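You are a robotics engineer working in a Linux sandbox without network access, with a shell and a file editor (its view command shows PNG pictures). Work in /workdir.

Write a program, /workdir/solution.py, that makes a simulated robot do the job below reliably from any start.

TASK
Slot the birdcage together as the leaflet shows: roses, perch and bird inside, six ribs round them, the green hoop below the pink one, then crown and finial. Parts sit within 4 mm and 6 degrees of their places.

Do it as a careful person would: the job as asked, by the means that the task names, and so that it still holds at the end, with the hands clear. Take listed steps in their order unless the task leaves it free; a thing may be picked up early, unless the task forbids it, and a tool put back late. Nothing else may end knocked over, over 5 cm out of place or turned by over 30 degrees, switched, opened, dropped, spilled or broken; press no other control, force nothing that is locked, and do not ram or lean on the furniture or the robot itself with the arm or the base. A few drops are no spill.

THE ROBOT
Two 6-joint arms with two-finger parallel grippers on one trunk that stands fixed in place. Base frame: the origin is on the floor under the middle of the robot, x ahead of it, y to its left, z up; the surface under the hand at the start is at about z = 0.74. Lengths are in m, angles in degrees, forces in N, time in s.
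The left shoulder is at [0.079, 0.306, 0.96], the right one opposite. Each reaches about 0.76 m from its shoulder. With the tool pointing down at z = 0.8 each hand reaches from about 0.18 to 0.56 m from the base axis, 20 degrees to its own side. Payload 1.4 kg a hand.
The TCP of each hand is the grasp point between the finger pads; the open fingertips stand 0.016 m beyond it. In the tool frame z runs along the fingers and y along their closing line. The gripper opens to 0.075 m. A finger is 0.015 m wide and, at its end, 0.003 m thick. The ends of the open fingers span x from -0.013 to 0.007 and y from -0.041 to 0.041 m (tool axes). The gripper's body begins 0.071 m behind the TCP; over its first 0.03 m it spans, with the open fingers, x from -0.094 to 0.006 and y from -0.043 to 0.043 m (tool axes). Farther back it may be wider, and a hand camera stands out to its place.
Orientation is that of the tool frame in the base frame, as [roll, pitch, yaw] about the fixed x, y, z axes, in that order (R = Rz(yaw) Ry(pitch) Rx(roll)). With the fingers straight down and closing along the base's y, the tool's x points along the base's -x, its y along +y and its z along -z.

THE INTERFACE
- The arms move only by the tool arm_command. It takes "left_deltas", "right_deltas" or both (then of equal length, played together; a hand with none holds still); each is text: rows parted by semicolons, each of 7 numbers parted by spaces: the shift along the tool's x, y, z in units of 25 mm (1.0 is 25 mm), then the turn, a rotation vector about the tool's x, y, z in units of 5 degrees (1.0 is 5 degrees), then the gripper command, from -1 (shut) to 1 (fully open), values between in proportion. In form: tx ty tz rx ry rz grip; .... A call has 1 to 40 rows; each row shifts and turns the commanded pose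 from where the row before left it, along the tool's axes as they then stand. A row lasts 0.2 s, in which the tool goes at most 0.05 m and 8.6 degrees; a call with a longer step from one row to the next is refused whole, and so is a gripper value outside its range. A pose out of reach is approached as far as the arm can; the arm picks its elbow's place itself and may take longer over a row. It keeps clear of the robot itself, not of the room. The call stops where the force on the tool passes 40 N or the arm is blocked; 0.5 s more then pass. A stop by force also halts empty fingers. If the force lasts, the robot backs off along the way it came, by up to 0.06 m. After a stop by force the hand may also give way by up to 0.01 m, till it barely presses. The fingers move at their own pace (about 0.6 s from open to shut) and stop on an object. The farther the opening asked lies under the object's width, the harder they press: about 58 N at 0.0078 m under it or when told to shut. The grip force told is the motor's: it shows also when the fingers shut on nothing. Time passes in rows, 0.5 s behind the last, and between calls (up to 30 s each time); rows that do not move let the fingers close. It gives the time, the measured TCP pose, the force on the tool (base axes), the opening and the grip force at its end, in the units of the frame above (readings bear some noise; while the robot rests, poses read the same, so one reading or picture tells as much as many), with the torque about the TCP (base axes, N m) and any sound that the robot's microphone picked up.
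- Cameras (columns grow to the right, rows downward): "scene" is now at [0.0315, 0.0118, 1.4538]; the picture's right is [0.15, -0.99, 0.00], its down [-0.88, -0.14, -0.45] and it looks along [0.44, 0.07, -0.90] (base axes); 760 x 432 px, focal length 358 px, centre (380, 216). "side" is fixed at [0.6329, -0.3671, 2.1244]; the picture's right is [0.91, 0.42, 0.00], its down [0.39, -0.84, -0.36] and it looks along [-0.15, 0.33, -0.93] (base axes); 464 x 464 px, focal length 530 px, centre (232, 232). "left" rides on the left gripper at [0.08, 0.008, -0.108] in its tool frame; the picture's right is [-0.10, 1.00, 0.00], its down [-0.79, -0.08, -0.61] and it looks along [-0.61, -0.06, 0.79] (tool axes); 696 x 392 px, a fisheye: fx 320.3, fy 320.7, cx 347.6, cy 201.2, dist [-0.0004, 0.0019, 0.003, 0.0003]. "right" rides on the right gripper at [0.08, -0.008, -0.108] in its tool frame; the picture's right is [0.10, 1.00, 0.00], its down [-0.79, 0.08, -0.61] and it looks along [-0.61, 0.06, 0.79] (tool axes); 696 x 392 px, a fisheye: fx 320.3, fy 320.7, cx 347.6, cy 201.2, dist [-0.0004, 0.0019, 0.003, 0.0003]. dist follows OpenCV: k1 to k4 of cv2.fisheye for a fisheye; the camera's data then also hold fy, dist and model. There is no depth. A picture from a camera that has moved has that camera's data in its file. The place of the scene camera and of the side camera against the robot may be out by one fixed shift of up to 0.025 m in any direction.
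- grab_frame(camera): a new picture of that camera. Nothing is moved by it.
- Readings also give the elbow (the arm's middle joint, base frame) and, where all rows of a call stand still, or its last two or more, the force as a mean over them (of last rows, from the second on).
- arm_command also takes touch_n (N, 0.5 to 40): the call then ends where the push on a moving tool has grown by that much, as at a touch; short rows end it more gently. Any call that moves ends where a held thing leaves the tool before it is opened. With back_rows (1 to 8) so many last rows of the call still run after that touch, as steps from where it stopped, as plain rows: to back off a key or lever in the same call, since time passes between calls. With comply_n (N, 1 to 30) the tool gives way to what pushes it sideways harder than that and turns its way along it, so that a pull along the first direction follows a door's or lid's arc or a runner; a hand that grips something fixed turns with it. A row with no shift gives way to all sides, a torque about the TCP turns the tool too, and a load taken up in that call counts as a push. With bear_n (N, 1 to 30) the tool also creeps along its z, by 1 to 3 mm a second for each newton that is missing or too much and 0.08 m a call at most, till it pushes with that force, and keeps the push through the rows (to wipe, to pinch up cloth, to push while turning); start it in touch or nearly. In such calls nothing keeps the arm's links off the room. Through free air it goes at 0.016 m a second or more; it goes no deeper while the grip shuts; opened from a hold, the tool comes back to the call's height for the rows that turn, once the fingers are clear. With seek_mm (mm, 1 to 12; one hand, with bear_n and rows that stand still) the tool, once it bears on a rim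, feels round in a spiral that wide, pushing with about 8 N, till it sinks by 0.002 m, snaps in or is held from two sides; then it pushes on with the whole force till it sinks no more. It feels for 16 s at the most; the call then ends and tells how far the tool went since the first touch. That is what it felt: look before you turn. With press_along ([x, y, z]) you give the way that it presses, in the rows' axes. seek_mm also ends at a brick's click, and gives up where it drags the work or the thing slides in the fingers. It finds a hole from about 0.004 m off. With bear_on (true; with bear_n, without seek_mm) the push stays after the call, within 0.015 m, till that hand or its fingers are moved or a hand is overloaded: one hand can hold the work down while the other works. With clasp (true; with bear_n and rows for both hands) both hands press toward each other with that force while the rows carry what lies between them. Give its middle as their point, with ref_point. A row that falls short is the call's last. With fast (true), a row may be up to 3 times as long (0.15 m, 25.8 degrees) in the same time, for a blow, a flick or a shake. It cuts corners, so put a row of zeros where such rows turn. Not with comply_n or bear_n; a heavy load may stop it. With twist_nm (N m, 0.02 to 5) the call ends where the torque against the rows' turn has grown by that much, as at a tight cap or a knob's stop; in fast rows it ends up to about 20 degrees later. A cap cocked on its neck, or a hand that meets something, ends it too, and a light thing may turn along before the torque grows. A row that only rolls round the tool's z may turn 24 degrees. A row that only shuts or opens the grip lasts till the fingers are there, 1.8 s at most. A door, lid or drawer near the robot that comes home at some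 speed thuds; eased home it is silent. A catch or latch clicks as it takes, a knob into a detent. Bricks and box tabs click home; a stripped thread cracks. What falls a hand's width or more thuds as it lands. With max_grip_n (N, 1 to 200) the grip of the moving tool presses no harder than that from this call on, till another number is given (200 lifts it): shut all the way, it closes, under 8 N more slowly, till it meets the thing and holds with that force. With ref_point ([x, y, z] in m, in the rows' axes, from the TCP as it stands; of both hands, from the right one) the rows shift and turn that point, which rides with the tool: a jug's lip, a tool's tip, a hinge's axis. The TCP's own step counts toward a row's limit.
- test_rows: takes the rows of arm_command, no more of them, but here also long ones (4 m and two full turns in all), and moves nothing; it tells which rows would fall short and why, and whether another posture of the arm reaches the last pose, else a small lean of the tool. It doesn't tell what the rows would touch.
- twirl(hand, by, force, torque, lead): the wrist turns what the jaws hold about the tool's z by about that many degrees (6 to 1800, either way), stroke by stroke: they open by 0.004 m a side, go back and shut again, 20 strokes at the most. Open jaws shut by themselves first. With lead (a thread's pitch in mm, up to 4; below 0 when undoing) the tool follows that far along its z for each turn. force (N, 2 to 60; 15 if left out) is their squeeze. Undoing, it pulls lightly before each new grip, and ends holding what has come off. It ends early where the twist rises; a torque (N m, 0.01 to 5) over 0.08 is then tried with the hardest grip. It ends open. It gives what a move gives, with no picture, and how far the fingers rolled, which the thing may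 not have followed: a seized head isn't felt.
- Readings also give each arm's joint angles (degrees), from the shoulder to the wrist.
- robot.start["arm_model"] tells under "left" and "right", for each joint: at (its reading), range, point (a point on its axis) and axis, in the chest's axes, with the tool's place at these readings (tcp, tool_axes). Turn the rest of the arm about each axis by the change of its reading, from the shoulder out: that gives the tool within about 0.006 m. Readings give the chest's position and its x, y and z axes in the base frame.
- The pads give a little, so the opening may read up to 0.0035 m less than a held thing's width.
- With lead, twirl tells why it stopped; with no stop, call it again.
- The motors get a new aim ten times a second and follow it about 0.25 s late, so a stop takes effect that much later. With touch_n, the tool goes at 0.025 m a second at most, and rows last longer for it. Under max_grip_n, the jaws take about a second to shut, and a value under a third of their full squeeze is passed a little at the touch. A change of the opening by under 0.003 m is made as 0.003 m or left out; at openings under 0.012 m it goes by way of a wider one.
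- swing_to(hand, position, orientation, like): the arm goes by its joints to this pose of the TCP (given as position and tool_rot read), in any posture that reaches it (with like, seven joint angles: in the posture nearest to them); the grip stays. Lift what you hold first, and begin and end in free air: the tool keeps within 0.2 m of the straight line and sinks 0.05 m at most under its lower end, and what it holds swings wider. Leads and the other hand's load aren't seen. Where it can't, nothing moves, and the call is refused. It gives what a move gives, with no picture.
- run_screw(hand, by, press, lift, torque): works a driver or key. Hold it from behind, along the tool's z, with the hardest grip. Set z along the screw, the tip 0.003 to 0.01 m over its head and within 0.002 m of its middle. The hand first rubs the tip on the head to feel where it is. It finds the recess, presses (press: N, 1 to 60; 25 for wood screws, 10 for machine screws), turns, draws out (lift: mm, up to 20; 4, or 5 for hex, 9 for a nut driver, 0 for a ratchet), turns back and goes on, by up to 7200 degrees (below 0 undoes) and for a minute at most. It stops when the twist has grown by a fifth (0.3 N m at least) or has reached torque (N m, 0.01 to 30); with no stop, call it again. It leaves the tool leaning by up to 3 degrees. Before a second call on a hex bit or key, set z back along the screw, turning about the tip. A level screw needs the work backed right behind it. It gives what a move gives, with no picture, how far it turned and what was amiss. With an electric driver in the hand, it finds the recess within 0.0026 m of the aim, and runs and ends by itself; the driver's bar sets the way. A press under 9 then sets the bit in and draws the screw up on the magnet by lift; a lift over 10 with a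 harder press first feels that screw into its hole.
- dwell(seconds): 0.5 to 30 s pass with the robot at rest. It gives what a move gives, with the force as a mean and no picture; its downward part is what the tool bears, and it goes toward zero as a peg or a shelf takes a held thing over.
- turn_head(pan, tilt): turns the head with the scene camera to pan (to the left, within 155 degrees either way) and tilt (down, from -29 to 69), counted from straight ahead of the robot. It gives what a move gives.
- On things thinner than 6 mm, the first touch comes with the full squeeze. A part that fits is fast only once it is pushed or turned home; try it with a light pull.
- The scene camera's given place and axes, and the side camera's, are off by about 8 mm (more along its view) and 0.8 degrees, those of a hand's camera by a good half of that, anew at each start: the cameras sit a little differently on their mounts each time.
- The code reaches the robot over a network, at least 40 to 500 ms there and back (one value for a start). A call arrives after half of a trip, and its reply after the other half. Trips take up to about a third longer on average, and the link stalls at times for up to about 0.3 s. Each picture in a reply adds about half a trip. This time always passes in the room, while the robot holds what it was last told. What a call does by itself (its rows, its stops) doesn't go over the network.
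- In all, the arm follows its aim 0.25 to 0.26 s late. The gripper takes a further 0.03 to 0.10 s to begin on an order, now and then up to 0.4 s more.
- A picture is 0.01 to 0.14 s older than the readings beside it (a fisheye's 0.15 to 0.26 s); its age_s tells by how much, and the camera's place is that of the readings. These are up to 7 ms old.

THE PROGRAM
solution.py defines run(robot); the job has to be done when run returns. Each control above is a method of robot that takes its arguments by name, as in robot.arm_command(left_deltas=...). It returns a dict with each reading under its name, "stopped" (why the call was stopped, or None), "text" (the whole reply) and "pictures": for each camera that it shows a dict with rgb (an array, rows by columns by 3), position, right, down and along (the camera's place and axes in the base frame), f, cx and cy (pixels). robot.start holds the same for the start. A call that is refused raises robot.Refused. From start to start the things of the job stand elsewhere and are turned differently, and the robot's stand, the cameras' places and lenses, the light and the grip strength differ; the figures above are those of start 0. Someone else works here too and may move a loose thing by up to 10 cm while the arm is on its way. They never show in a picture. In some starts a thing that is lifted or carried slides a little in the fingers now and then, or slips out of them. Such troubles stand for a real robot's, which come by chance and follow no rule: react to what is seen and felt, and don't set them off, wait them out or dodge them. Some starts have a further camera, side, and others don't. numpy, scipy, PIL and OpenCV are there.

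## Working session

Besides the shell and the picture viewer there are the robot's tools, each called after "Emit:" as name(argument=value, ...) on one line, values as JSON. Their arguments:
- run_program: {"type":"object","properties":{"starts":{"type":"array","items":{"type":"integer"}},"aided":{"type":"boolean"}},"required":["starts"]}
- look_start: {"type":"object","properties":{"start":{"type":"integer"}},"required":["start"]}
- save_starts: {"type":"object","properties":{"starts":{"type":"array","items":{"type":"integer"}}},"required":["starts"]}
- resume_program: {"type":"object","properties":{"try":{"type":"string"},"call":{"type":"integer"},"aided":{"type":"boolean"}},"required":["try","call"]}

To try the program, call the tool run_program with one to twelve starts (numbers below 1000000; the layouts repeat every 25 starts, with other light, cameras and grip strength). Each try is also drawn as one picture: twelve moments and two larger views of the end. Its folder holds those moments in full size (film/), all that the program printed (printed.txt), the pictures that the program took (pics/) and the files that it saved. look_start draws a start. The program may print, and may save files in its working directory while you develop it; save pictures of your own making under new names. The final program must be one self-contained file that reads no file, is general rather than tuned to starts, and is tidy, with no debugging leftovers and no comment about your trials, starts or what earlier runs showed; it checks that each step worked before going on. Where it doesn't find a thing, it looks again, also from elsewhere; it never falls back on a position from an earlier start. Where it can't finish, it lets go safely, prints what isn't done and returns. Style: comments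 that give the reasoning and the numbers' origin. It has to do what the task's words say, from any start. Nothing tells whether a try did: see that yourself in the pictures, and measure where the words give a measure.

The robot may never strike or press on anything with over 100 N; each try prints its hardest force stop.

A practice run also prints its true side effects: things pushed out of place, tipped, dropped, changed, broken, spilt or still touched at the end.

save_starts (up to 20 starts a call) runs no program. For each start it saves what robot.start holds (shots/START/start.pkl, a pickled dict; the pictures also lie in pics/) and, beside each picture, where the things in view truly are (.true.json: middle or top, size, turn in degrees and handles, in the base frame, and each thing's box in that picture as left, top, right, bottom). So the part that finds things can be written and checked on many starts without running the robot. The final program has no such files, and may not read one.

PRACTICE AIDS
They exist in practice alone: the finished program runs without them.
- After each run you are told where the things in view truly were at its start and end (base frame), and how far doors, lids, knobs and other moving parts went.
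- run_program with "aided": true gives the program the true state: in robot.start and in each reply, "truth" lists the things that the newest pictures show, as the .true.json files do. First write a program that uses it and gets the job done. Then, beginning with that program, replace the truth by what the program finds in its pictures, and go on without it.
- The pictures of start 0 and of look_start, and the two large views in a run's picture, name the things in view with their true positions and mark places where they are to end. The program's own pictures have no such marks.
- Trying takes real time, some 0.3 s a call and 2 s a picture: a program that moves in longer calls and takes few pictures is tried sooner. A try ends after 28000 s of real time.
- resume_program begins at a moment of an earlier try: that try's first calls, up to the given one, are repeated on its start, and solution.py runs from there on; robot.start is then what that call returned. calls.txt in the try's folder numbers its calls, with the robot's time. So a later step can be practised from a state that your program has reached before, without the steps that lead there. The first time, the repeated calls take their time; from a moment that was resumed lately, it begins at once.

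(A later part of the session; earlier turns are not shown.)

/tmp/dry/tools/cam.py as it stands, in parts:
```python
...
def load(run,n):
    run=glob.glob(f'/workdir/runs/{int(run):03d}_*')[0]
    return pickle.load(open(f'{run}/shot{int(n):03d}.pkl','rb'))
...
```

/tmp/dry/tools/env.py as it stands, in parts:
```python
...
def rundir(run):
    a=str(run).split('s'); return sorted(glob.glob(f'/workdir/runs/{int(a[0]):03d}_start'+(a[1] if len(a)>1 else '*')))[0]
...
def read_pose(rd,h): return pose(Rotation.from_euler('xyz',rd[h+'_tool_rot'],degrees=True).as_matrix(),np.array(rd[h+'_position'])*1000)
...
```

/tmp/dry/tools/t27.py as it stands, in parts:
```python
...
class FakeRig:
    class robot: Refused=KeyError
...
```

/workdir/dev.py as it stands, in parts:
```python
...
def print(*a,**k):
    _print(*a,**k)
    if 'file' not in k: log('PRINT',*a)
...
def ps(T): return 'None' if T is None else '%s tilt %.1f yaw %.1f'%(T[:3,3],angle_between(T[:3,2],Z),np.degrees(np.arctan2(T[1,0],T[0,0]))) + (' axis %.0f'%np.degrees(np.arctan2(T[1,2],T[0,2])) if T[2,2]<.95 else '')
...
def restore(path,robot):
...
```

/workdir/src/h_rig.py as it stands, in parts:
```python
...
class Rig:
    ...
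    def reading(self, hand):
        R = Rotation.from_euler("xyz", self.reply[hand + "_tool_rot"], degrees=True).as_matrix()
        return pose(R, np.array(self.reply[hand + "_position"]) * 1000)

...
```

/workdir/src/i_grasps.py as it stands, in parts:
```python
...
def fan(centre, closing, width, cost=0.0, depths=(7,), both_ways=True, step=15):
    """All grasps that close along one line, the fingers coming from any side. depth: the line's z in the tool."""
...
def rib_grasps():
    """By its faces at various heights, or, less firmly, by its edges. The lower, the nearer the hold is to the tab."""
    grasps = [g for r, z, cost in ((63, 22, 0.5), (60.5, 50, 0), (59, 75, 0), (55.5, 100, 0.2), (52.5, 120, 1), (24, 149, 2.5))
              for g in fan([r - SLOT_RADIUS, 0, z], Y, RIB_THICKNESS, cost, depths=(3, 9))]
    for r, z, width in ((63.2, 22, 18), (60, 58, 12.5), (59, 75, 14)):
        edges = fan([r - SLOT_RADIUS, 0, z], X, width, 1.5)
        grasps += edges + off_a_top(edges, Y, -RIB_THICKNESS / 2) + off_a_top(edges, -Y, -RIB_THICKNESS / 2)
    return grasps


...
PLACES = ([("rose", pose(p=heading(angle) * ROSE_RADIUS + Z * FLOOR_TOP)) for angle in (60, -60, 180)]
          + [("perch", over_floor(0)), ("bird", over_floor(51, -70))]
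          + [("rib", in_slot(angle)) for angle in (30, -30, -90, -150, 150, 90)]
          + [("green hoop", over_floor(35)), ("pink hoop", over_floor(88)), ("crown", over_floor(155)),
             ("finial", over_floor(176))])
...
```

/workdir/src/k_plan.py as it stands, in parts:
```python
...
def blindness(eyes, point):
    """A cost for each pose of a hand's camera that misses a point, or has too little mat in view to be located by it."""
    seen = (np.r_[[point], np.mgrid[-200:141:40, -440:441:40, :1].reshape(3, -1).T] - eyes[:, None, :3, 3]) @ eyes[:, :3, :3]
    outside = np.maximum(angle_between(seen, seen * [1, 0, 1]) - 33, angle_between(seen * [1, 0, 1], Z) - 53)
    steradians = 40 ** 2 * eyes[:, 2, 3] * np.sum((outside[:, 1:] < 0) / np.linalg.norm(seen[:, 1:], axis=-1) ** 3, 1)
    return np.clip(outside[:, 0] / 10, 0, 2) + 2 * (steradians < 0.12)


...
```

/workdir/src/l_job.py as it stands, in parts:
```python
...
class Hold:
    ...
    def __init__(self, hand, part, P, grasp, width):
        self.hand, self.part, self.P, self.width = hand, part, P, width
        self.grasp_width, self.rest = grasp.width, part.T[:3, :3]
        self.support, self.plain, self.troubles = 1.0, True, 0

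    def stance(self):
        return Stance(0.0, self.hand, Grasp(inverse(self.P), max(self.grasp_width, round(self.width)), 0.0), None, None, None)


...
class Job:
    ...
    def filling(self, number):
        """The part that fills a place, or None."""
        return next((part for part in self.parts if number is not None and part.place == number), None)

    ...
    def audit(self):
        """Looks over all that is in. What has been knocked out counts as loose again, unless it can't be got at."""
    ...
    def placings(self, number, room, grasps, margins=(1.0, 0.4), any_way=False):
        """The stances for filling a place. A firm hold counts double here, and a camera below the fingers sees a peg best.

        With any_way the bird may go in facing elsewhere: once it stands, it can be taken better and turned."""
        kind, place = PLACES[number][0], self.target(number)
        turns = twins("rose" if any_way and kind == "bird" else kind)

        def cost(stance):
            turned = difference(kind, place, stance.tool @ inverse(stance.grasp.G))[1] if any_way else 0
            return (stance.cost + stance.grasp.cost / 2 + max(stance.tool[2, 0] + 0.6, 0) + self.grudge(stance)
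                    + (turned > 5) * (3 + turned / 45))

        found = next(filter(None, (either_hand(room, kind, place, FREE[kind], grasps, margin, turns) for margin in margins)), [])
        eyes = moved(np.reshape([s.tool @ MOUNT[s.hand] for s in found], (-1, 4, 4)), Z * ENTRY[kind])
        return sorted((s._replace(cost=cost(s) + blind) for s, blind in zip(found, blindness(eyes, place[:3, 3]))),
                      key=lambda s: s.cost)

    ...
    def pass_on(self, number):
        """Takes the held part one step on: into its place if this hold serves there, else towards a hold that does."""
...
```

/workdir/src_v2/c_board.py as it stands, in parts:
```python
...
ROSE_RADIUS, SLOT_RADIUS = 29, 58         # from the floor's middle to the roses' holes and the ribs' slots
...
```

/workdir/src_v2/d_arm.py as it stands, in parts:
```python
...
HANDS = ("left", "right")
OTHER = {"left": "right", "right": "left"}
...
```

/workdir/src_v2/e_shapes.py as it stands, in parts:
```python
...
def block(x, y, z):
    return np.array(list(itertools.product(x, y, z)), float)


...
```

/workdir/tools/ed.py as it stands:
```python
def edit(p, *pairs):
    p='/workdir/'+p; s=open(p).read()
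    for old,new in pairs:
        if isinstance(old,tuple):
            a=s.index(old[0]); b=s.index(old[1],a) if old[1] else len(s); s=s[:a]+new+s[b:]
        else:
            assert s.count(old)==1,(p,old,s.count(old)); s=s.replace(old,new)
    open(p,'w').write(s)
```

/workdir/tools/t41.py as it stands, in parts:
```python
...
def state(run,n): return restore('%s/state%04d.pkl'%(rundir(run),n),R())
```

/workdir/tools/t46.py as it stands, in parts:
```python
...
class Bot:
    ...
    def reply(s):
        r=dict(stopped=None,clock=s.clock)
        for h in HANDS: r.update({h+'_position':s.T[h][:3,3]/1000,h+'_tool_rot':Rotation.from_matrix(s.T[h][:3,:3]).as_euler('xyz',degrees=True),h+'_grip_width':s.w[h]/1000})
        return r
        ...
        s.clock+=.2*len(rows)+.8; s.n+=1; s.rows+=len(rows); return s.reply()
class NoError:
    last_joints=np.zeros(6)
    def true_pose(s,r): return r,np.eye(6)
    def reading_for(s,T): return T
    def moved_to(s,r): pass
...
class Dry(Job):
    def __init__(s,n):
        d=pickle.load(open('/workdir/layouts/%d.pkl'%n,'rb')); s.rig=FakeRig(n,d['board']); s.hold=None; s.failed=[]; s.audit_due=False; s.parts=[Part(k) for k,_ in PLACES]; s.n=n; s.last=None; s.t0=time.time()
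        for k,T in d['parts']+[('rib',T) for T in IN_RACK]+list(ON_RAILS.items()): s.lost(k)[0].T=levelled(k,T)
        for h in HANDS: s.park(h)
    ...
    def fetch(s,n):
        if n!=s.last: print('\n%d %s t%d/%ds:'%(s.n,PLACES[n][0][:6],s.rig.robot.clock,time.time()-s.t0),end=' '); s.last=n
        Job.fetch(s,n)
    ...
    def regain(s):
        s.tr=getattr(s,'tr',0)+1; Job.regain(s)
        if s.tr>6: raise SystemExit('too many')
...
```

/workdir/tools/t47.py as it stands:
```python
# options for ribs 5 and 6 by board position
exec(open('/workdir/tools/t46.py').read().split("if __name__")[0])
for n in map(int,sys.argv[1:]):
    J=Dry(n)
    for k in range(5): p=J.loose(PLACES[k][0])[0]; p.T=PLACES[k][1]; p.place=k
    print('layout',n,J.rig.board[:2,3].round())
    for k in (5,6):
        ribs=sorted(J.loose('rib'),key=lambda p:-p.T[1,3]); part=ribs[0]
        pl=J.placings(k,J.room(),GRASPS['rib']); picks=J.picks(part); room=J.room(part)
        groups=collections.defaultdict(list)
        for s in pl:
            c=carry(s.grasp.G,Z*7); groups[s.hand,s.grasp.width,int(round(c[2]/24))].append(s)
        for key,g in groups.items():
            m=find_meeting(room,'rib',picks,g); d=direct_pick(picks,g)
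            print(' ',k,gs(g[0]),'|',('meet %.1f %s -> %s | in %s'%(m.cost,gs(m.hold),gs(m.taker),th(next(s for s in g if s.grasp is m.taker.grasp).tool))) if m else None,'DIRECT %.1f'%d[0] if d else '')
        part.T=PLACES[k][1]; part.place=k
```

```bash
cd /workdir && export OMP_NUM_THREADS=1 OPENBLAS_NUM_THREADS=1 && python - <<'E'
exec(open('tools/ed.py').read())
edit('src/k_plan.py',("+ 2 * (steradians < 0.12)","+ 1.2 * (steradians < 0.12)"))
edit('src/i_grasps.py',("(52.5, 120, 1), (24, 149, 2.5))","(52.5, 120, 0.8), (24, 149, 3.5))"))
E
(python tools/t47.py 0 1 3 4 > /tmp/a.txt &  python tools/t47.py 5 7 11 13 > /tmp/b.txt; wait); cat /tmp/a.txt /tmp/b.txt | cut -c1-200
```

```text
layout 0 [435.  70.]
  5 l w4 @[-6,0,115] 30/30/r-5 o22 c1.9 | None 
  5 l w4 @[-5,0,95] 15/30/r-3 o22 c1.9 | None 
  5 r w4 @[-5,0,115] 45/30/r-7 o22 c2.4 | meet 9.2 l w4 @[3,0,74] 75/0/r-10 o22 c2.4 -> r w4 @[-8,0,120] 45/80/r-7 o22 c2.8 | in 45/30/r-7 
  5 r w4 @[1,0,96] 75/30/r-10 o22 c4.0 | meet 13.5 l w4 @[7,0,22] 60/0/r-9 o22 c2.3 -> r w4 @[-5,0,99] 60/100/r-9 o22 c4.3 | in 75/30/r-10 
  5 l w4 @[-35,0,144] 30/30/r-5 o22 c4.8 | None 
  5 r w4 @[-34,0,144] 45/30/r-7 o22 c5.1 | meet 9.6 l w4 @[-1,0,70] 60/0/r-9 o22 c1.2 -> r w4 @[-34,0,144] 42/54/r-5 o22 c5.1 | in 45/30/r-7 
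  5 l w4 @[-2,0,71] 0/30/r0 o22 c5.2 | None 
  6 l w4 @[-5,0,95] 15/-30/r-3 o22 c2.0 | None 
  6 l w4 @[-6,0,115] 30/-30/r-5 o22 c2.8 | None 
  6 r w14 @[1,-1,73] 60/60/r-9 o32 c3.0 | meet 12.5 l w4 @[-32,0,151] 15/0/r-3 o22 c3.1 -> r w14 @[1,-9,73] 4/17/r0 o32 c5.4 | in 75/60/r-10 
  6 r w12 @[2,-9,56] 60/60/r-9 o30 c3.6 | None 
  6 r w18 @[5,-9,20] 60/60/r-9 o36 c5.3 | meet 12.3 l w4 @[-32,0,151] 15/0/r-3 o22 c3.1 -> r w18 @[5,-9,20] 16/-52/r3 o36 c5.3 | in 60/60/r-9 
  6 l w18 @[5,2,23] 15/60/r3 o36 c7.1 | None 
  6 l w4 @[-36,0,151] 15/-30/r-3 o14 c9.1 | None 
layout 1 [485. -80.]
  5 r w4 @[-6,0,115] 30/30/r-5 o22 c1.8 | meet 9.9 l w4 @[3,0,74] 75/0/r-10 o22 c3.3 -> r w4 @[-8,0,120] 45/100/r-7 o22 c2.8 | in 45/30/r-7 
  5 r w4 @[1,0,96] 75/30/r-10 o22 c4.0 | meet 12.9 l w18 @[5,-10,23] 45/-90/r7 o36 c2.9 -> r w4 @[-5,0,99] 26/76/r-2 o22 c4.3 | in 75/30/r-10 
  5 r w4 @[-35,0,144] 30/30/r-5 o22 c4.5 | meet 8.8 l w4 @[1,0,45] 60/0/r-9 o22 c1.3 -> r w4 @[-35,0,144] 45/55/r-6 o22 c4.5 | in 30/30/r-5 
  5 l w4 @[1,0,96] 75/30/r-10 o22 c5.1 | None 
  5 l w4 @[-2,0,116] 75/30/r-10 o22 c7.0 | None 
  6 r w4 @[-6,0,115] 30/-30/r-5 o22 c3.0 | meet 11.6 l w4 @[3,0,74] 75/0/r-10 o22 c3.0 -> r w4 @[-8,0,121] 30/80/r-5 o22 c3.1 | in 30/-30/r-5 
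  6 r w14 @[1,-1,73] 60/60/r-9 o32 c3.0 | meet 13.1 l w4 @[-32,0,151] 15/0/r-3 o22 c3.3 -> r w14 @[1,-9,73] 4/17/r0 o32 c5.4 | in 75/60/r-10 
  6 r w12 @[2,-9,56] 60/60/r-9 o30 c3.6 | None 
  6 r w18 @[5,-9,20] 60/60/r-9 o36 c5.3 | meet 12.8 l w4 @[-32,0,150] 30/0/r-5 o22 c2.8 -> r w18 @[5,-9,20] 17/-148/r0 o36 c5.3 | in 60/60/r-9 
layout 3 [535. -80.]
  5 r w4 @[-5,0,115] 45/30/r-7 o22 c2.4 | meet 8.5 l w4 @[3,0,74] 75/0/r-10 o22 c1.9 -> r w4 @[-8,0,120] 45/100/r-7 o22 c2.8 | in 45/30/r-7 
  5 r w4 @[1,0,96] 75/30/r-10 o22 c4.0 | meet 12.9 l w4 @[7,0,22] 60/0/r-9 o22 c1.9 -> r w4 @[-5,0,99] 66/77/r-8 o22 c4.3 | in 75/30/r-10 
  5 r w4 @[-35,0,144] 30/30/r-5 o22 c5.1 | meet 8.8 l w4 @[5,0,50] 60/0/r-9 o22 c1.2 -> r w4 @[-35,0,144] 33/34/r-3 o22 c5.1 | in 30/30/r-5 
  5 l w4 @[-2,0,117] 90/30/r-10 o22 c8.0 | None 
  6 r w14 @[1,-1,73] 60/60/r-9 o32 c3.0 | meet 13.4 l w4 @[-32,0,150] 30/0/r-5 o22 c2.8 -> r w14 @[1,-9,73] 8/25/r0 o32 c5.4 | in 75/60/r-10 
  6 r w12 @[2,-9,56] 60/60/r-9 o30 c3.6 | None 
  6 r w18 @[5,-9,20] 60/60/r-9 o36 c5.3 | meet 12.6 l w4 @[-32,0,150] 30/0/r-5 o22 c2.8 -> r w18 @[5,-9,20] 17/-148/r0 o36 c5.3 | in 60/60/r-9 
layout 4 [535. -30.]
  5 r w4 @[-5,0,115] 45/30/r-7 o22 c2.4 | meet 8.4 l w4 @[3,0,74] 75/0/r-10 o22 c1.8 -> r w4 @[-8,0,120] 45/100/r-7 o22 c2.8 | in 45/30/r-7 
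  5 r w4 @[1,0,96] 75/30/r-10 o22 c4.0 | meet 12.9 l w4 @[7,0,22] 60/0/r-9 o22 c1.9 -> r w4 @[-5,0,99] 66/77/r-8 o22 c4.3 | in 75/30/r-10 
  5 l w4 @[1,0,96] 75/30/r-10 o22 c4.6 | None 
  5 r w4 @[-34,0,144] 45/30/r-7 o22 c5.1 | meet 9.1 l w4 @[5,0,50] 60/0/r-9 o22 c1.2 -> r w4 @[-34,0,144] 42/54/r-5 o22 c5.1 | in 45/30/r-7 
  5 l w4 @[-2,0,116] 75/30/r-10 o22 c5.5 | None 
  5 l w4 @[-31,0,145] 75/30/r-10 o22 c8.3 | None 
  6 r w14 @[1,-1,73] 60/60/r-9 o32 c3.0 | meet 13.4 l w4 @[-32,0,150] 30/0/r-5 o22 c2.8 -> r w14 @[1,-9,73] 8/25/r0 o32 c5.4 | in 75/60/r-10 
  6 r w12 @[2,-9,56] 60/60/r-9 o30 c3.6 | None 
  6 r w18 @[5,-9,20] 60/60/r-9 o36 c5.3 | meet 12.6 l w4 @[-32,0,150] 30/0/r-5 o22 c2.8 -> r w18 @[5,-9,20] 17/-148/r0 o36 c5.3 | in 60/60/r-9 
layout 5 [435. -30.]
  5 r w4 @[-6,0,115] 30/30/r-5 o22 c1.8 | meet 13.1 l w12 @[2,2,59] 30/-90/r5 o30 c2.0 -> r w4 @[-8,0,119] 23/61/r-3 o22 c5.2 | in 75/30/r-10 
  5 l w4 @[-5,0,115] 45/30/r-7 o22 c2.8 | None 
  5 r w4 @[1,0,96] 75/30/r-10 o22 c4.1 | meet 13.2 l w18 @[5,-10,23] 45/-90/r7 o36 c3.1 -> r w4 @[-5,0,99] 26/56/r-2 o22 c4.4 | in 75/30/r-10 
  5 l w4 @[-3,0,102] 45/30/r7 o22 c4.3 | None 
  5 r w4 @[-35,0,144] 30/30/r-5 o22 c4.5 | meet 9.7 l w4 @[1,0,45] 60/0/r-9 o22 c2.0 -> r w4 @[-35,0,144] 33/54/r-3 o22 c4.5 | in 30/30/r-5 
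  5 l w4 @[-34,0,144] 45/30/r-7 o22 c6.1 | None 
  6 r w4 @[-5,0,95] 15/-30/r-3 o22 c2.6 | None 
  6 r w14 @[1,-1,73] 60/60/r-9 o32 c3.0 | meet 13.0 l w4 @[-32,0,151] 15/0/r-3 o22 c3.0 -> r w14 @[1,-9,73] 4/17/r0 o32 c5.5 | in 75/60/r-10 
  6 r w4 @[-6,0,115] 30/-30/r-5 o22 c3.0 | meet 13.2 l w12 @[2,-10,60] 60/-90/r9 o30 c4.6 -> r w4 @[-8,0,121] 49/-15/r6 o22 c3.1 | in 30/-30/r-5 
  6 l w4 @[-6,0,115] 30/-30/r-5 o22 c3.0 | None 
  6 r w12 @[2,-9,56] 60/60/r-9 o30 c3.6 | None 
  6 r w18 @[5,-9,20] 60/60/r-9 o36 c5.3 | meet 12.5 l w4 @[-32,0,151] 15/0/r-3 o22 c3.0 -> r w18 @[5,-9,20] 16/-52/r3 o36 c5.3 | in 60/60/r-9 
layout 7 [ 435. -130.]
  5 r w4 @[-5,0,95] 15/30/r-3 o22 c1.6 | meet 10.2 l w12 @[2,1,60] 60/-90/r9 o30 c2.0 -> r w4 @[1,0,96] 15/19/r1 o22 c4.3 | in 75/30/r-10 
  5 r w4 @[-6,0,115] 30/30/r-5 o22 c1.8 | meet 9.3 l w12 @[2,-10,60] 60/-90/r9 o30 c2.6 -> r w4 @[-8,0,120] 39/1/r4 o22 c2.8 | in 45/30/r-7 
  5 r w4 @[-35,0,144] 30/30/r-5 o22 c4.5 | meet 9.6 l w4 @[1,0,45] 60/0/r-9 o22 c1.9 -> r w4 @[-35,0,144] 35/100/r-6 o22 c4.5 | in 30/30/r-5 
  6 r w4 @[-5,0,95] 15/-30/r-3 o22 c1.9 | meet 11.6 l w14 @[1,-9,77] 75/-90/r10 o32 c3.5 -> r w4 @[-4,0,102] 72/61/r2 o22 c2.2 | in 15/-30/r-3 
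  6 r w4 @[-8,0,115] 15/-30/r-3 o22 c2.6 | meet 10.4 l w14 @[1,-9,77] 75/-90/r10 o32 c3.5 -> r w4 @[-8,0,121] 62/9/r4 o22 c2.8 | in 30/-30/r-5 
  6 r w14 @[1,-1,73] 60/60/r-9 o32 c3.0 | meet 13.7 l w4 @[-32,0,151] 15/0/r-3 o22 c3.1 -> r w14 @[1,-9,73] 4/17/r0 o32 c5.5 | in 75/60/r-10 
  6 r w12 @[2,-9,56] 60/60/r-9 o30 c3.6 | None 
  6 r w18 @[5,-9,20] 60/60/r-9 o36 c5.3 | meet 13.1 l w4 @[-32,0,151] 15/0/r-3 o22 c3.1 -> r w18 @[5,-9,20] 24/-151/r1 o36 c5.3 | in 60/60/r-9 
  6 r w4 @[-36,0,151] 15/-30/r-3 o14 c9.2 | meet 13.9 l w4 @[1,0,45] 60/0/r-9 o22 c1.6 -> r w4 @[-36,0,151] 34/59/r-4 o22 c9.2 | in 15/-30/r-3 
layout 11 [435.  20.]
  5 r w4 @[-6,0,115] 30/30/r-5 o22 c2.0 | meet 11.8 l w4 @[3,0,74] 75/0/r-10 o22 c4.9 -> r w4 @[-8,0,120] 45/100/r-7 o22 c2.8 | in 45/30/r-7 
  5 l w4 @[-6,0,115] 30/30/r-5 o22 c2.2 | None 
  5 l w4 @[-5,0,95] 15/30/r-3 o22 c2.7 | None 
  5 r w4 @[1,0,96] 75/30/r-10 o22 c4.0 | meet 14.2 l w4 @[7,0,22] 60/0/r-9 o22 c2.6 -> r w4 @[-5,0,99] 60/100/r-9 o22 c4.3 | in 75/30/r-10 
  5 r w4 @[-35,0,144] 30/30/r-5 o22 c4.5 | meet 9.3 l w4 @[1,0,45] 60/0/r-9 o22 c1.7 -> r w4 @[-35,0,144] 35/80/r-6 o22 c4.5 | in 30/30/r-5 
  5 l w4 @[-34,0,144] 45/30/r-7 o22 c5.3 | None 
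  6 l w4 @[-6,0,115] 30/-30/r-5 o22 c2.8 | None 
  6 r w14 @[1,-1,73] 60/60/r-9 o32 c3.0 | meet 13.0 l w4 @[-32,0,151] 15/0/r-3 o22 c3.0 -> r w14 @[1,-9,73] 4/17/r0 o32 c5.5 | in 75/60/r-10 
  6 r w12 @[2,-9,56] 60/60/r-9 o30 c3.6 | None 
  6 r w4 @[-6,0,115] 30/-30/r-5 o22 c4.0 | None 
  6 r w18 @[5,-9,20] 60/60/r-9 o36 c5.3 | meet 12.7 l w4 @[-32,0,151] 15/0/r-3 o22 c3.0 -> r w18 @[5,-9,20] 16/-52/r3 o36 c5.3 | in 60/60/r-9 
layout 13 [ 485. -130.]
  5 r w4 @[-6,0,115] 30/30/r-5 o22 c1.8 | meet 9.5 l w4 @[3,0,74] 75/0/r-10 o22 c2.9 -> r w4 @[-8,0,120] 45/100/r-7 o22 c2.8 | in 45/30/r-7 
  5 r w4 @[-5,0,95] 15/30/r-3 o22 c3.4 | meet 9.9 l w12 @[2,1,60] 60/-90/r9 o30 c2.3 -> r w4 @[1,0,96] 30/73/r-1 o22 c4.1 | in 75/30/r-10 
  5 r w4 @[-35,0,144] 30/30/r-5 o22 c4.5 | meet 8.7 l w4 @[1,0,45] 60/0/r-9 o22 c1.3 -> r w4 @[-35,0,144] 45/55/r-6 o22 c4.5 | in 30/30/r-5 
  6 r w4 @[-5,0,95] 15/-30/r-3 o22 c2.4 | meet 12.9 l w14 @[1,-9,77] 75/-90/r10 o32 c4.9 -> r w4 @[-4,0,102] 72/41/r2 o22 c2.8 | in 15/-30/r-3 
  6 r w4 @[-6,0,115] 30/-30/r-5 o22 c2.8 | meet 11.2 l w14 @[1,1,77] 75/-90/r10 o32 c4.5 -> r w4 @[-8,0,121] 70/57/r1 o22 c2.9 | in 30/-30/r-5 
  6 r w14 @[1,-1,73] 60/60/r-9 o32 c3.0 | meet 13.4 l w4 @[-32,0,151] 15/0/r-3 o22 c3.4 -> r w14 @[1,-9,73] 4/17/r0 o32 c5.5 | in 75/60/r-10 
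  6 r w12 @[2,-9,56] 60/60/r-9 o30 c3.6 | None 
  6 r w18 @[5,-9,20] 60/60/r-9 o36 c5.3 | meet 12.6 l w4 @[-32,0,150] 30/0/r-5 o22 c2.8 -> r w18 @[5,-9,20] 17/-148/r0 o36 c5.3 | in 60/60/r-9 
  6 r w4 @[-36,0,151] 15/-30/r-3 o14 c11.1 | meet 14.9 l w4 @[1,0,45] 60/0/r-9 o22 c1.2 -> r w4 @[-36,0,151] 34/39/r-4 o22 c11.1 | in 15/-30/r-3 
```

```bash
cd /workdir && export OMP_NUM_THREADS=1 OPENBLAS_NUM_THREADS=1 && python - <<'E'
exec(open('tools/ed.py').read())
edit('src/l_job.py',("return (stance.cost + stance.grasp.cost / 2 + max","return (stance.cost + 0.4 * stance.grasp.cost ** 2 + max"),("A firm hold counts double here,","A firm hold counts most here,"))
edit('src/i_grasps.py',("for r, z, width in ((63.2, 22, 18), (60, 58, 12.5), (59, 75, 14)):\n        edges = fan([r - SLOT_RADIUS, 0, z], X, width, 1.5)","for r, z, width, cost in ((63.2, 22, 18, 2.0), (60, 58, 12.5, 1.5), (59, 75, 14, 1.5)):\n        edges = fan([r - SLOT_RADIUS, 0, z], X, width, cost)"))
E
cat tools/t41.py tools/env.py; (python tools/t46.py 0 1 2 3 4 5 6 7 8 9 10 12 13 14 15 16 17 18 19 20 21 22 24 11 23 > /tmp/dry.txt 2>&1 &) ; ls runs; grep -E "FILL|  pick|hand_over|  insert|set_down|PRINT|=verify" runs/015_start39/log.txt | cut -c1-170 | head -70
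```

```text
exec(open('/workdir/tools/env.py').read())
import io,contextlib
os.chdir('/tmp')
_d=open('/workdir/dev.py').read(); exec(_d[_d.index('def restore'):_d.index('_init=Job')])
class R: Refused=KeyError
def state(run,n): return restore('%s/state%04d.pkl'%(rundir(run),n),R())
import sys,glob,pickle,time,json,os
for _f in sorted(glob.glob('/workdir/src/*.py')): exec(compile(open(_f).read(),_f,'exec'))
np.set_printoptions(precision=2,suppress=True,linewidth=200)
_o=dict(globals()); exec(open('/workdir/tools/old_board.py').read(),_o); old_locate=_o['locate_camera']
def rundir(run):
    a=str(run).split('s'); return sorted(glob.glob(f'/workdir/runs/{int(a[0]):03d}_start'+(a[1] if len(a)>1 else '*')))[0]
def load(run,n): return pickle.load(open(f'{rundir(run)}/shot{int(n):03d}.pkl','rb'))
def start(s): return pickle.load(open(f'/workdir/shots/{s}/start.pkl','rb'))
def truth(s):
    out={}
    for f in sorted(glob.glob(f'/workdir/shots/{s%25}/pics/*.true.json')):
        for t in json.load(open(f))['things']: out[(t['name'],tuple(t['centre']))]=t
    return list(out.values())
def true_board(s):
    t=[t for t in truth(s) if t['name']=='green hoop'][0]; c=np.array(t['centre'])*1000
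    return pose(p=[c[0]-10,c[1]+187,746])
def read_pose(rd,h): return pose(Rotation.from_euler('xyz',rd[h+'_tool_rot'],degrees=True).as_matrix(),np.array(rd[h+'_position'])*1000)
_s=open('/workdir/tools/meas.py').read(); exec(_s[_s.index('def ortho'):_s.index('def loc6')])
def loc(run,n):
    d=load(run,n); v=View(d['pic']); B=true_board(int(rundir(run).split('start')[1])); g=inverse(B)@v.told
    r=old_locate(v,g,(12,3)); v.T=r[0] if r else g; v.ok=r is not None; v.read=d['read']; v.tool=inverse(B)@read_pose(d['read'],d['cam']) if d['cam'] in('left','right') else None; v.guess=g; v.hand=d['cam']
    v.opening=d['read'][d['cam']+'_grip_width']*1000 if d['cam'] in HANDS else 0; balance(v)
    return v
def balance(v):
    w=white_of(v); v.balanced=v.rgb/(w if w is not None else np.float32([180,180,180])); return v
def overlay(v,items,centre,half=34,S=300,screens=(),gamma=.75,dots=True):
    c=v.pixels(centre); h=half*v.f[0]/np.linalg.norm(centre-v.T[:3,3]); k=2*h/S; sg=-1 if v.dist is not None else 1
    im=cv2.warpAffine(v.rgb[:,:,::-1].copy(),np.array([[sg*k,0,c[0]-sg*h],[0,sg*k,c[1]-sg*h]]),(S,S),flags=cv2.INTER_CUBIC|cv2.WARP_INVERSE_MAP)
    im=np.uint8(255*np.clip(im/255,0,1)**gamma).copy()
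    for j,(solid,T) in enumerate(items):
        for p in (v.pixels(outline(solid,T,v,[*v.screens,*screens],2.5)[0])-c)*sg/k+S/2: cv2.circle(im,tuple(np.int32(p*16)),12,((0,0,255),(0,255,255),(255,255,0))[j%3],-1,cv2.LINE_AA,4)
    return im
def shot(run,n):
    d=load(run,n); v=View(d['pic']); v.T=d['T']; v.tool=d['tool']; v.located=d['located']; v.balanced=v.rgb/d['white']; v.opening=d['opening']; v.hand=d['cam']; v.d=d; v.n=n
    v.screens=[(gripper_solid(round(v.opening)),v.tool)] if v.tool is not None else []
    if 'screens' in d: v.screens=[(gripper_solid(o),T) for o,T in d['screens']]+[(BEAM,inverse(d['board']))]; v.arms=d['arms']; v.parts=d['parts']
    return v
def calls(run):
    f=open(rundir(run)+'/calls.pkl','rb'); out=[]
    while True:
        try: out.append(pickle.load(f))
        except EOFError: return out

def known(v,*but): return [(FIXTURES,np.eye(4))]+[(SOLIDS[k],T) for i,(k,T,_) in enumerate(v.parts) if T is not None and i not in but]
def ps(T): return 'None' if T is None else '%s tilt %.1f yaw %.1f'%(T[:3,3].round(1),angle_between(T[:3,2],Z),np.degrees(np.arctan2(T[1,0],T[0,0])))
def th(T): z=T[:3,2]; return '%d/%d/r%d'%(round(angle_between(z,-Z)),round(np.degrees(np.arctan2(z[1],z[0]))),round(T[2,0]*10))
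def gs(s): return '%s w%s @%s %s open %s c%.1f'%(s.hand[0],s.grasp and s.grasp.width,s.grasp and carry(s.grasp.G,Z*7).round().astype(int).tolist(),th(s.tool) if s.tool is not None else '',s.opening,s.cost)
def montage(ims,cols=4,name='a'):
    ims=list(ims)
    while len(ims)%cols: ims.append(0*ims[0])
    cv2.imwrite('/workdir/v/%s.png'%name,np.vstack([np.hstack(ims[i:i+cols]) for i in range(0,len(ims),cols)]))
002_start1
004_start1
005_start9
006_start9
007_start29
007_start4
008_start29
008_start4
008_start54
009_start29
009_start4
009_start54
010_start29
010_start4
010_start54
011_start4
011_start6
011_start7
011_start8
012_start13
012_start7
013_start13
013_start7
014_start10
014_start11
014_start12
014_start13
014_start14
014_start17
014_start22
014_start7
015_start36
015_start39
015_start42
015_start48
  106 FILL 0 rose [state 5] t=11
  109   pick rose at [-173.3  304.     8. ] tilt 0.0 yaw 0.0: r w27 @[-2, 0, 16] 40/90/r-6 open 45 c1.4
  234   insert r w27 @[0, -2, 16] 44/60/r-7 open 45 c1.8
  409    =verify rose off [0.6 1.8]
  409 FILL 1 rose [state 27] t=83
  410   pick rose at [-207.5   58.     8. ] tilt 0.0 yaw 0.0: r w27 @[-2, 0, 17] 0/0/r0 open 45 c1.3
  470   insert r w27 @[-2, 0, 16] 1/14/r0 open 45 c2.2
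  653    =verify rose off [0.8 0.6]
  653 FILL 2 rose [state 54] t=140
  654   pick rose at [-61.1 175.2   8. ] tilt 0.0 yaw 0.0: l w27 @[-2, 0, 16] 40/0/r-6 open 45 c1.6
  733   insert l w27 @[-4, 0, 15] 43/0/r-7 open 45 c2.0
  942    =verify rose off [0.5 1.5]
  942 FILL 3 perch [state 85] t=201
  944   pick perch at [-244.4  130.3    4.3] tilt 84.9 yaw -9.5 axis -10: r w14 @[-4, 0, 25] 25/170/r4 open 32 c4.0
 1062   insert r w14 @[-7, 0, 27] 63/32/r-9 open 24 c4.9
 1225    =verify perch off [1.2 0.1]
 1225 FILL 4 bird [state 110] t=259
 1226   pick bird at [-193.4  -53.1    8.7] tilt 78.3 yaw -9.1 axis -100: r w23 @[8, 5, 20] 8/27/r-1 open 41 c6.0
 1312   insert r w23 @[9, 11, 23] 68/-15/r-5 open 41 c7.8
 1626 PRINT Trying again, as the bird sits 1 mm and 150 degrees off its place
 1627   pick bird at [ 0.5  0.1 74.7] tilt 0.7 yaw 80.1: r w22 @[-3, 0, 14] 16/78/r-3 open 40 c1.4
 1698   insert r w22 @[-2, 0, 15] 16/-77/r-3 open 40 c2.2
 1858    =verify bird off [0.9 0.8]
 1858 FILL 5 rib [state 175] t=401
 1859   pick rib at [-14.2 374.6  20.1] tilt 0.1 yaw -179.8: l w12.5 @[2, 1, 60] 60/-90/r9 open 30.5 c1.8
 1945   hand_over giver 75/-102/r0 [-138.  -33.  124.] taker r w4 @[-5, 0, 99] 16/10/r2 open 22 c1.7 c5.7
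 2146   insert r w4 @[-5, 0, 98] 75/30/r-10 open 22 c1.3
 2338    =verify rib off [0.5 1.9]
 2338 FILL 6 rib [state 211] t=504
 2339   pick rib at [-14.3 328.5  20.1] tilt 0.1 yaw -179.9: l w14 @[1, -9, 77] 75/-90/r10 open 32.0 c3.2
 2358 PRINT Trying again, as no clear way for the left hand
 2359   pick rib at [-14.3 328.5  20.1] tilt 0.1 yaw -179.9: l w4 @[-32, 0, 151] 15/0/r-3 open 22.0 c2.5
 2423   hand_over giver 75/-82/r0 [-83. -36. 174.] taker r w14 @[1, -9, 73] 4/16/r0 open 32 c3.7 c8.8
 2582   insert r w14 @[1, -12, 73] 74/59/r-10 open 32 c1.1
 2692    =verify rib off [0.8 1.4]
 2692 FILL 7 rib [state 246] t=597
 2692   pick rib at [-14.  145.1  20.2] tilt 0.4 yaw -179.9: r w4 @[1, 0, 70] 45/0/r-7 open 22.0 c1.1
 2741   insert r w4 @[1, 0, 70] 46/90/r-7 open 22 c1.2
 2862    =verify rib off [0.2 1.1]
 2862 FILL 8 rib [state 269] t=655
 2862   pick rib at [-14.2 190.7  20.2] tilt 0.2 yaw -179.7: r w4 @[-3, 0, 95] 45/0/r-7 open 22.0 c1.1
 2920   insert r w4 @[-4, 0, 96] 46/31/r-7 open 22 c1.1
 3067    =verify rib off [1.1 1.3]
 3067 FILL 9 rib [state 292] t=708
 3068   pick rib at [-14.  236.5  20.2] tilt 0.4 yaw -179.9: l w4 @[-1, 0, 70] 60/0/r-9 open 22.0 c1.1
 3108   insert l w4 @[-1, 0, 68] 60/-30/r-9 open 22 c1.0
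 3255    =verify rib off [0.4 0.5]
 3255 FILL 10 rib [state 320] t=761
 3256   pick rib at [-13.9 282.4  20.2] tilt 0.4 yaw -179.5: l w4 @[1, 0, 70] 45/0/r-7 open 22.0 c0.9
 3294   insert l w4 @[2, 0, 67] 45/-90/r-7 open 22 c1.1
 3464    =verify rib off [1.2 1.1]
 3464 FILL 11 green hoop [state 345] t=807
 3464   pick green hoop at [  11.  -187.3    8.8] tilt 0.9 yaw -0.1: r w14 @[-96, 0, 8] 36/-1/r-6 open 32 c2.7
 3504   insert r w14 @[-96, 0, 8] 36/-1/r-6 open 32 c1.7
 3695    =verify green hoop off [1.7 1.3]
 3695 FILL 12 pink hoop [state 377] t=872
 3695   pick pink hoop at [  11.2 -366.6    8.5] tilt 0.7 yaw 0.2: r w14 @[-89, 0, 5] 36/0/r-6 open 32 c2.3
 3738   insert r w15 @[-87, 0, 4] 36/-1/r-6 open 33 c1.0
 3879    =verify pink hoop off [1.7 0.7]
 3879 FILL 13 crown [state 402] t=921
 3880   pick crown at [-217.  -212.5    0. ] tilt 0.0 yaw 0.0: r w55 @[1, 0, 12] 10/165/r2 open 73 c2.3
 3928   insert r w55 @[1, 0, 13] 16/91/r3 open 73 c3.1
 4087    =verify crown off [2.2 0.2]
 4087 FILL 14 finial [state 432] t=979
 4088   pick finial at [-137.2 -156.8    8. ] tilt 0.0 yaw 0.0: l w16 @[-1, 0, 13] 50/-60/r-8 open 34 c1.2
 4148   insert l w16 @[0, 0, 10] 48/-75/r-7 open 34 c4.0
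 4397    =verify finial off [1.3 1.2]
 4412 PRINT The birdcage is together.
```

```bash
cd /workdir && export OMP_NUM_THREADS=1 OPENBLAS_NUM_THREADS=1 && cat > tools/t48.py <<'E'
# smoke test: replays the pictures of a run into the present code. usage: t48.py RUN state...
exec(open('/workdir/tools/t46.py').read().split("class NoError")[0])
import traceback
os.chdir('/tmp')
_d=open('/workdir/dev.py').read(); exec(_d[_d.index('def restore'):_d.index('_init=Job')])
run_=sys.argv[1]
class Replay(Bot):
    def __init__(s): s.n=s.rows=0; s.trace=[]; s.clock=0; s.block=dict.fromkeys(HANDS,0.)
    def set(s,rd): s.T={h:read_pose(rd,h) for h in HANDS}; s.w={h:rd[h+'_grip_width']*1000 for h in HANDS}
    def grab_frame(s,camera):
        for k in range(s.shots+1,s.shots+6):
            d=load(run_,k)
            if d['cam']==camera: break
        else: raise SystemExit('no shot')
        s.shots=k; s.set(d['read']); J.rig.reply=s.reply(); J.rig.aim={h:J.rig.reading(h) for h in HANDS}; print('shot',k,camera[0],end='; ')
        return dict(pictures={camera:d['pic']})
_co=Job.close_on
def close_on(s,p,st): s.rig.robot.block[st.hand]=st.grasp.width; h=_co(s,p,st); s.rig.robot.block[OTHER[st.hand]]=0; return h
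Job.close_on=close_on
_lg=Job.let_go
def let_go(s,st): s.rig.robot.block[st.hand]=0; _lg(s,st)
Job.let_go=let_go
_m=Job.measure
def measure(s,*w):
    r=_m(s,*w); print('measure %.2f'%s.hold.support,[v.located for v in r],ps(s.hold.part.T)); return r
Job.measure=measure
for n in map(int,sys.argv[2:]):
    R=Replay(); J=restore('%s/state%04d.pkl'%(rundir(run_),n),R) if False else None
    d=pickle.load(open('%s/state%04d.pkl'%(rundir(run_),n),'rb')); d.setdefault('job',{}); d['job'].setdefault('failed',[]); d['job'].setdefault('audit_due',False)
    if d['hold']: d['hold'].setdefault('plain',True); d['hold'].setdefault('troubles',0)
    pickle.dump(d,open('/tmp/st.pkl','wb')); J=restore('/tmp/st.pkl',R); R.set(J.rig.reply); J.failed=[]
    if J.hold: R.block[J.hold.hand]=J.hold.width
    number=next(k for k in range(15) if not J.filling(k)); print('\n== state',n,number,PLACES[number][0])
    try:
        for _ in range(4):
            if J.filling(number): break
            try: J.pass_on(number) if J.hold else J.fetch(number)
            except Trouble as e: print('TROUBLE',e); J.regain(); break
        if not J.hold: J.audit(); print('audit',[(p.kind,p.amiss) for p in J.parts if p.place is not None])
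    except SystemExit as e: print(e)
    except Exception: traceback.print_exc()
E
python -m pyflakes --version; python tools/t48.py 15s39 5 110 175 345 432 2>&1 | cut -c1-250
```

```text
== state 5 0 rose
shot 4 r; shot 5 r; measure 0.68 [True] [-173.7  304.    35.8] tilt 4.5 yaw -0.1
shot 6 r; shot 7 l; measure 0.84 [True, True] [14.5 25.9 45. ] tilt 1.4 yaw -30.3
shot 8 r; shot 9 l; measure 0.85 [True, True] [14.3 26.3 35.6] tilt 1.2 yaw -30.1
shot 10 r; shot 11 l; measure 0.74 [True, True] [14.  24.5 25.2] tilt 1.4 yaw -30.5
shot 12 r; shot 13 l; shot 17 l; shot 18 r; audit [('rose', False)]

== state 110 4 bird
shot 48 r; shot 49 r; measure 0.71 [True] [-197.2  -51.8   30.7] tilt 74.1 yaw -7.0
shot 50 r; shot 51 l; measure 0.58 [True, True] [-3.8  2.5 91.9] tilt 2.0 yaw 78.1
shot 52 r; shot 53 l; measure 0.65 [True, True] [-4.2 -0.9 85.4] tilt 1.5 yaw 80.5
shot 54 r; shot 55 l; measure 0.66 [True, True] [-0.7 -0.  85.5] tilt 0.2 yaw 81.9
shot 56 r; shot 57 l; measure 0.65 [True, True] [ 2.6 -3.2 82.7] tilt 0.7 yaw 81.4
shot 58 r; shot 59 l; measure 0.64 [True, True] [-2.   2.3 82.6] tilt 1.6 yaw 81.6
shot 60 r; shot 61 l; measure 0.64 [True, True] [-0.   0.8 84.7] tilt 0.3 yaw 80.4
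shot 62 r; shot 63 l; measure 0.68 [True, True] [ 1.4 -0.1 74.8] tilt 0.7 yaw 78.3
shot 64 r; shot 65 l; shot 66 r; shot 67 r; measure 0.80 [True] [ -1.3  -1.  103.6] tilt 1.3 yaw 82.5
shot 68 r; shot 69 l; measure 0.58 [True, True] [-0.   0.9 94.2] tilt 0.4 yaw -69.5
shot 70 r; shot 71 l; measure 0.63 [True, True] [-0.8  0.2 85.4] tilt 0.7 yaw -70.0
shot 72 r; shot 73 l; measure 0.57 [True, True] [ 1.3 -0.6 74.8] tilt 1.3 yaw -70.5
shot 74 r; shot 75 l; shot 76 l; shot 79 r; audit [('rose', False), ('rose', False), ('rose', False), ('perch', False), ('bird', False)]

== state 175 5 rib
shot 76 l; shot 77 l; measure 0.48 [True] [-15.8 370.6  53.7] tilt 4.2 yaw 176.7
shot 78 l; shot 79 r; measure 0.67 [True, True] [-93.3 -79.7 121.5] tilt 85.6 yaw 67.2
shot 80 r; shot 81 l; measure 0.77 [True, True] [-93.3 -79.5 120.9] tilt 85.3 yaw 69.3
shot 82 r; shot 83 l; measure 0.76 [False, True] [51.9 27.6 53.1] tilt 0.2 yaw 29.6
shot 84 r; shot 85 l; measure 0.73 [False, True] [50.  30.3 46.1] tilt 0.4 yaw 28.9
shot 86 r; shot 87 l; measure 0.74 [True, True] [50.6 30.  24.9] tilt 0.1 yaw 28.1
shot 88 r; shot 89 l; shot 90 l; shot 93 r; audit [('rose', False), ('rose', False), ('rose', False), ('perch', False), ('bird', False), ('rib', False)]

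== state 345 11 green hoop
shot 148 r; shot 149 r; measure 0.88 [True] [   8.7 -184.2   37.3] tilt 0.2 yaw 0.3
shot 150 r; shot 151 l; measure 0.92 [True, True] [ -1.4   1.8 205.1] tilt 0.1 yaw 0.4
shot 152 r; shot 153 l; measure 0.88 [True, True] [  1.8  -1.  115. ] tilt 0.1 yaw -0.5
shot 154 r; shot 155 l; measure 0.87 [True, True] [  0.4  -0.4 114.5] tilt 0.2 yaw -0.3
shot 156 r; shot 157 l; measure 0.88 [True, True] [  1.   -0.8 101.2] tilt 0.3 yaw 0.1
shot 158 r; shot 159 l; measure 0.87 [True, True] [ 0.8  1.9 60.7] tilt 0.5 yaw 0.7
shot 160 r; shot 161 l; measure 0.34 [True, True] [-20.8  -3.   69.1] tilt 4.6 yaw -1.0
shot 162 r; shot 165 l; measure 0.34 [True, True] [  -5.2 -370.7   15. ] tilt 5.1 yaw -1.2
TROUBLE the green hoop can't be made out in the fingers

== state 432 14 finial
shot 186 l; shot 187 l; measure 0.61 [True] [-139.  -156.5   36.3] tilt 1.8 yaw -0.1
shot 188 l; shot 189 r; measure 0.59 [True, True] [  2.3  -2.7 219.2] tilt 0.8 yaw -14.4
shot 190 l; shot 191 r; measure 0.58 [True, True] [ -0.6  -2.6 209.9] tilt 0.2 yaw -14.5
shot 192 l; shot 193 r; measure 0.59 [True, True] [  3.3  -8.  209. ] tilt 2.2 yaw -14.7
shot 194 l; shot 195 r; measure 0.58 [True, True] [ -0.9  -0.6 209. ] tilt 2.5 yaw -14.3
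shot 196 l; shot 197 r; measure 0.58 [True, True] [  0.7  -2.3 212. ] tilt 0.2 yaw -14.2
shot 198 l; shot 199 r; measure 0.50 [True, True] [  0.7  -2.7 201.3] tilt 1.8 yaw -14.1
shot 200 l; shot 201 r; measure 0.50 [True, True] [ -6.3  21.  222.5] tilt 1.7 yaw -14.1
TROUBLE the finial can't be made out in the fingers
python3.13: No module named pyflakes
```

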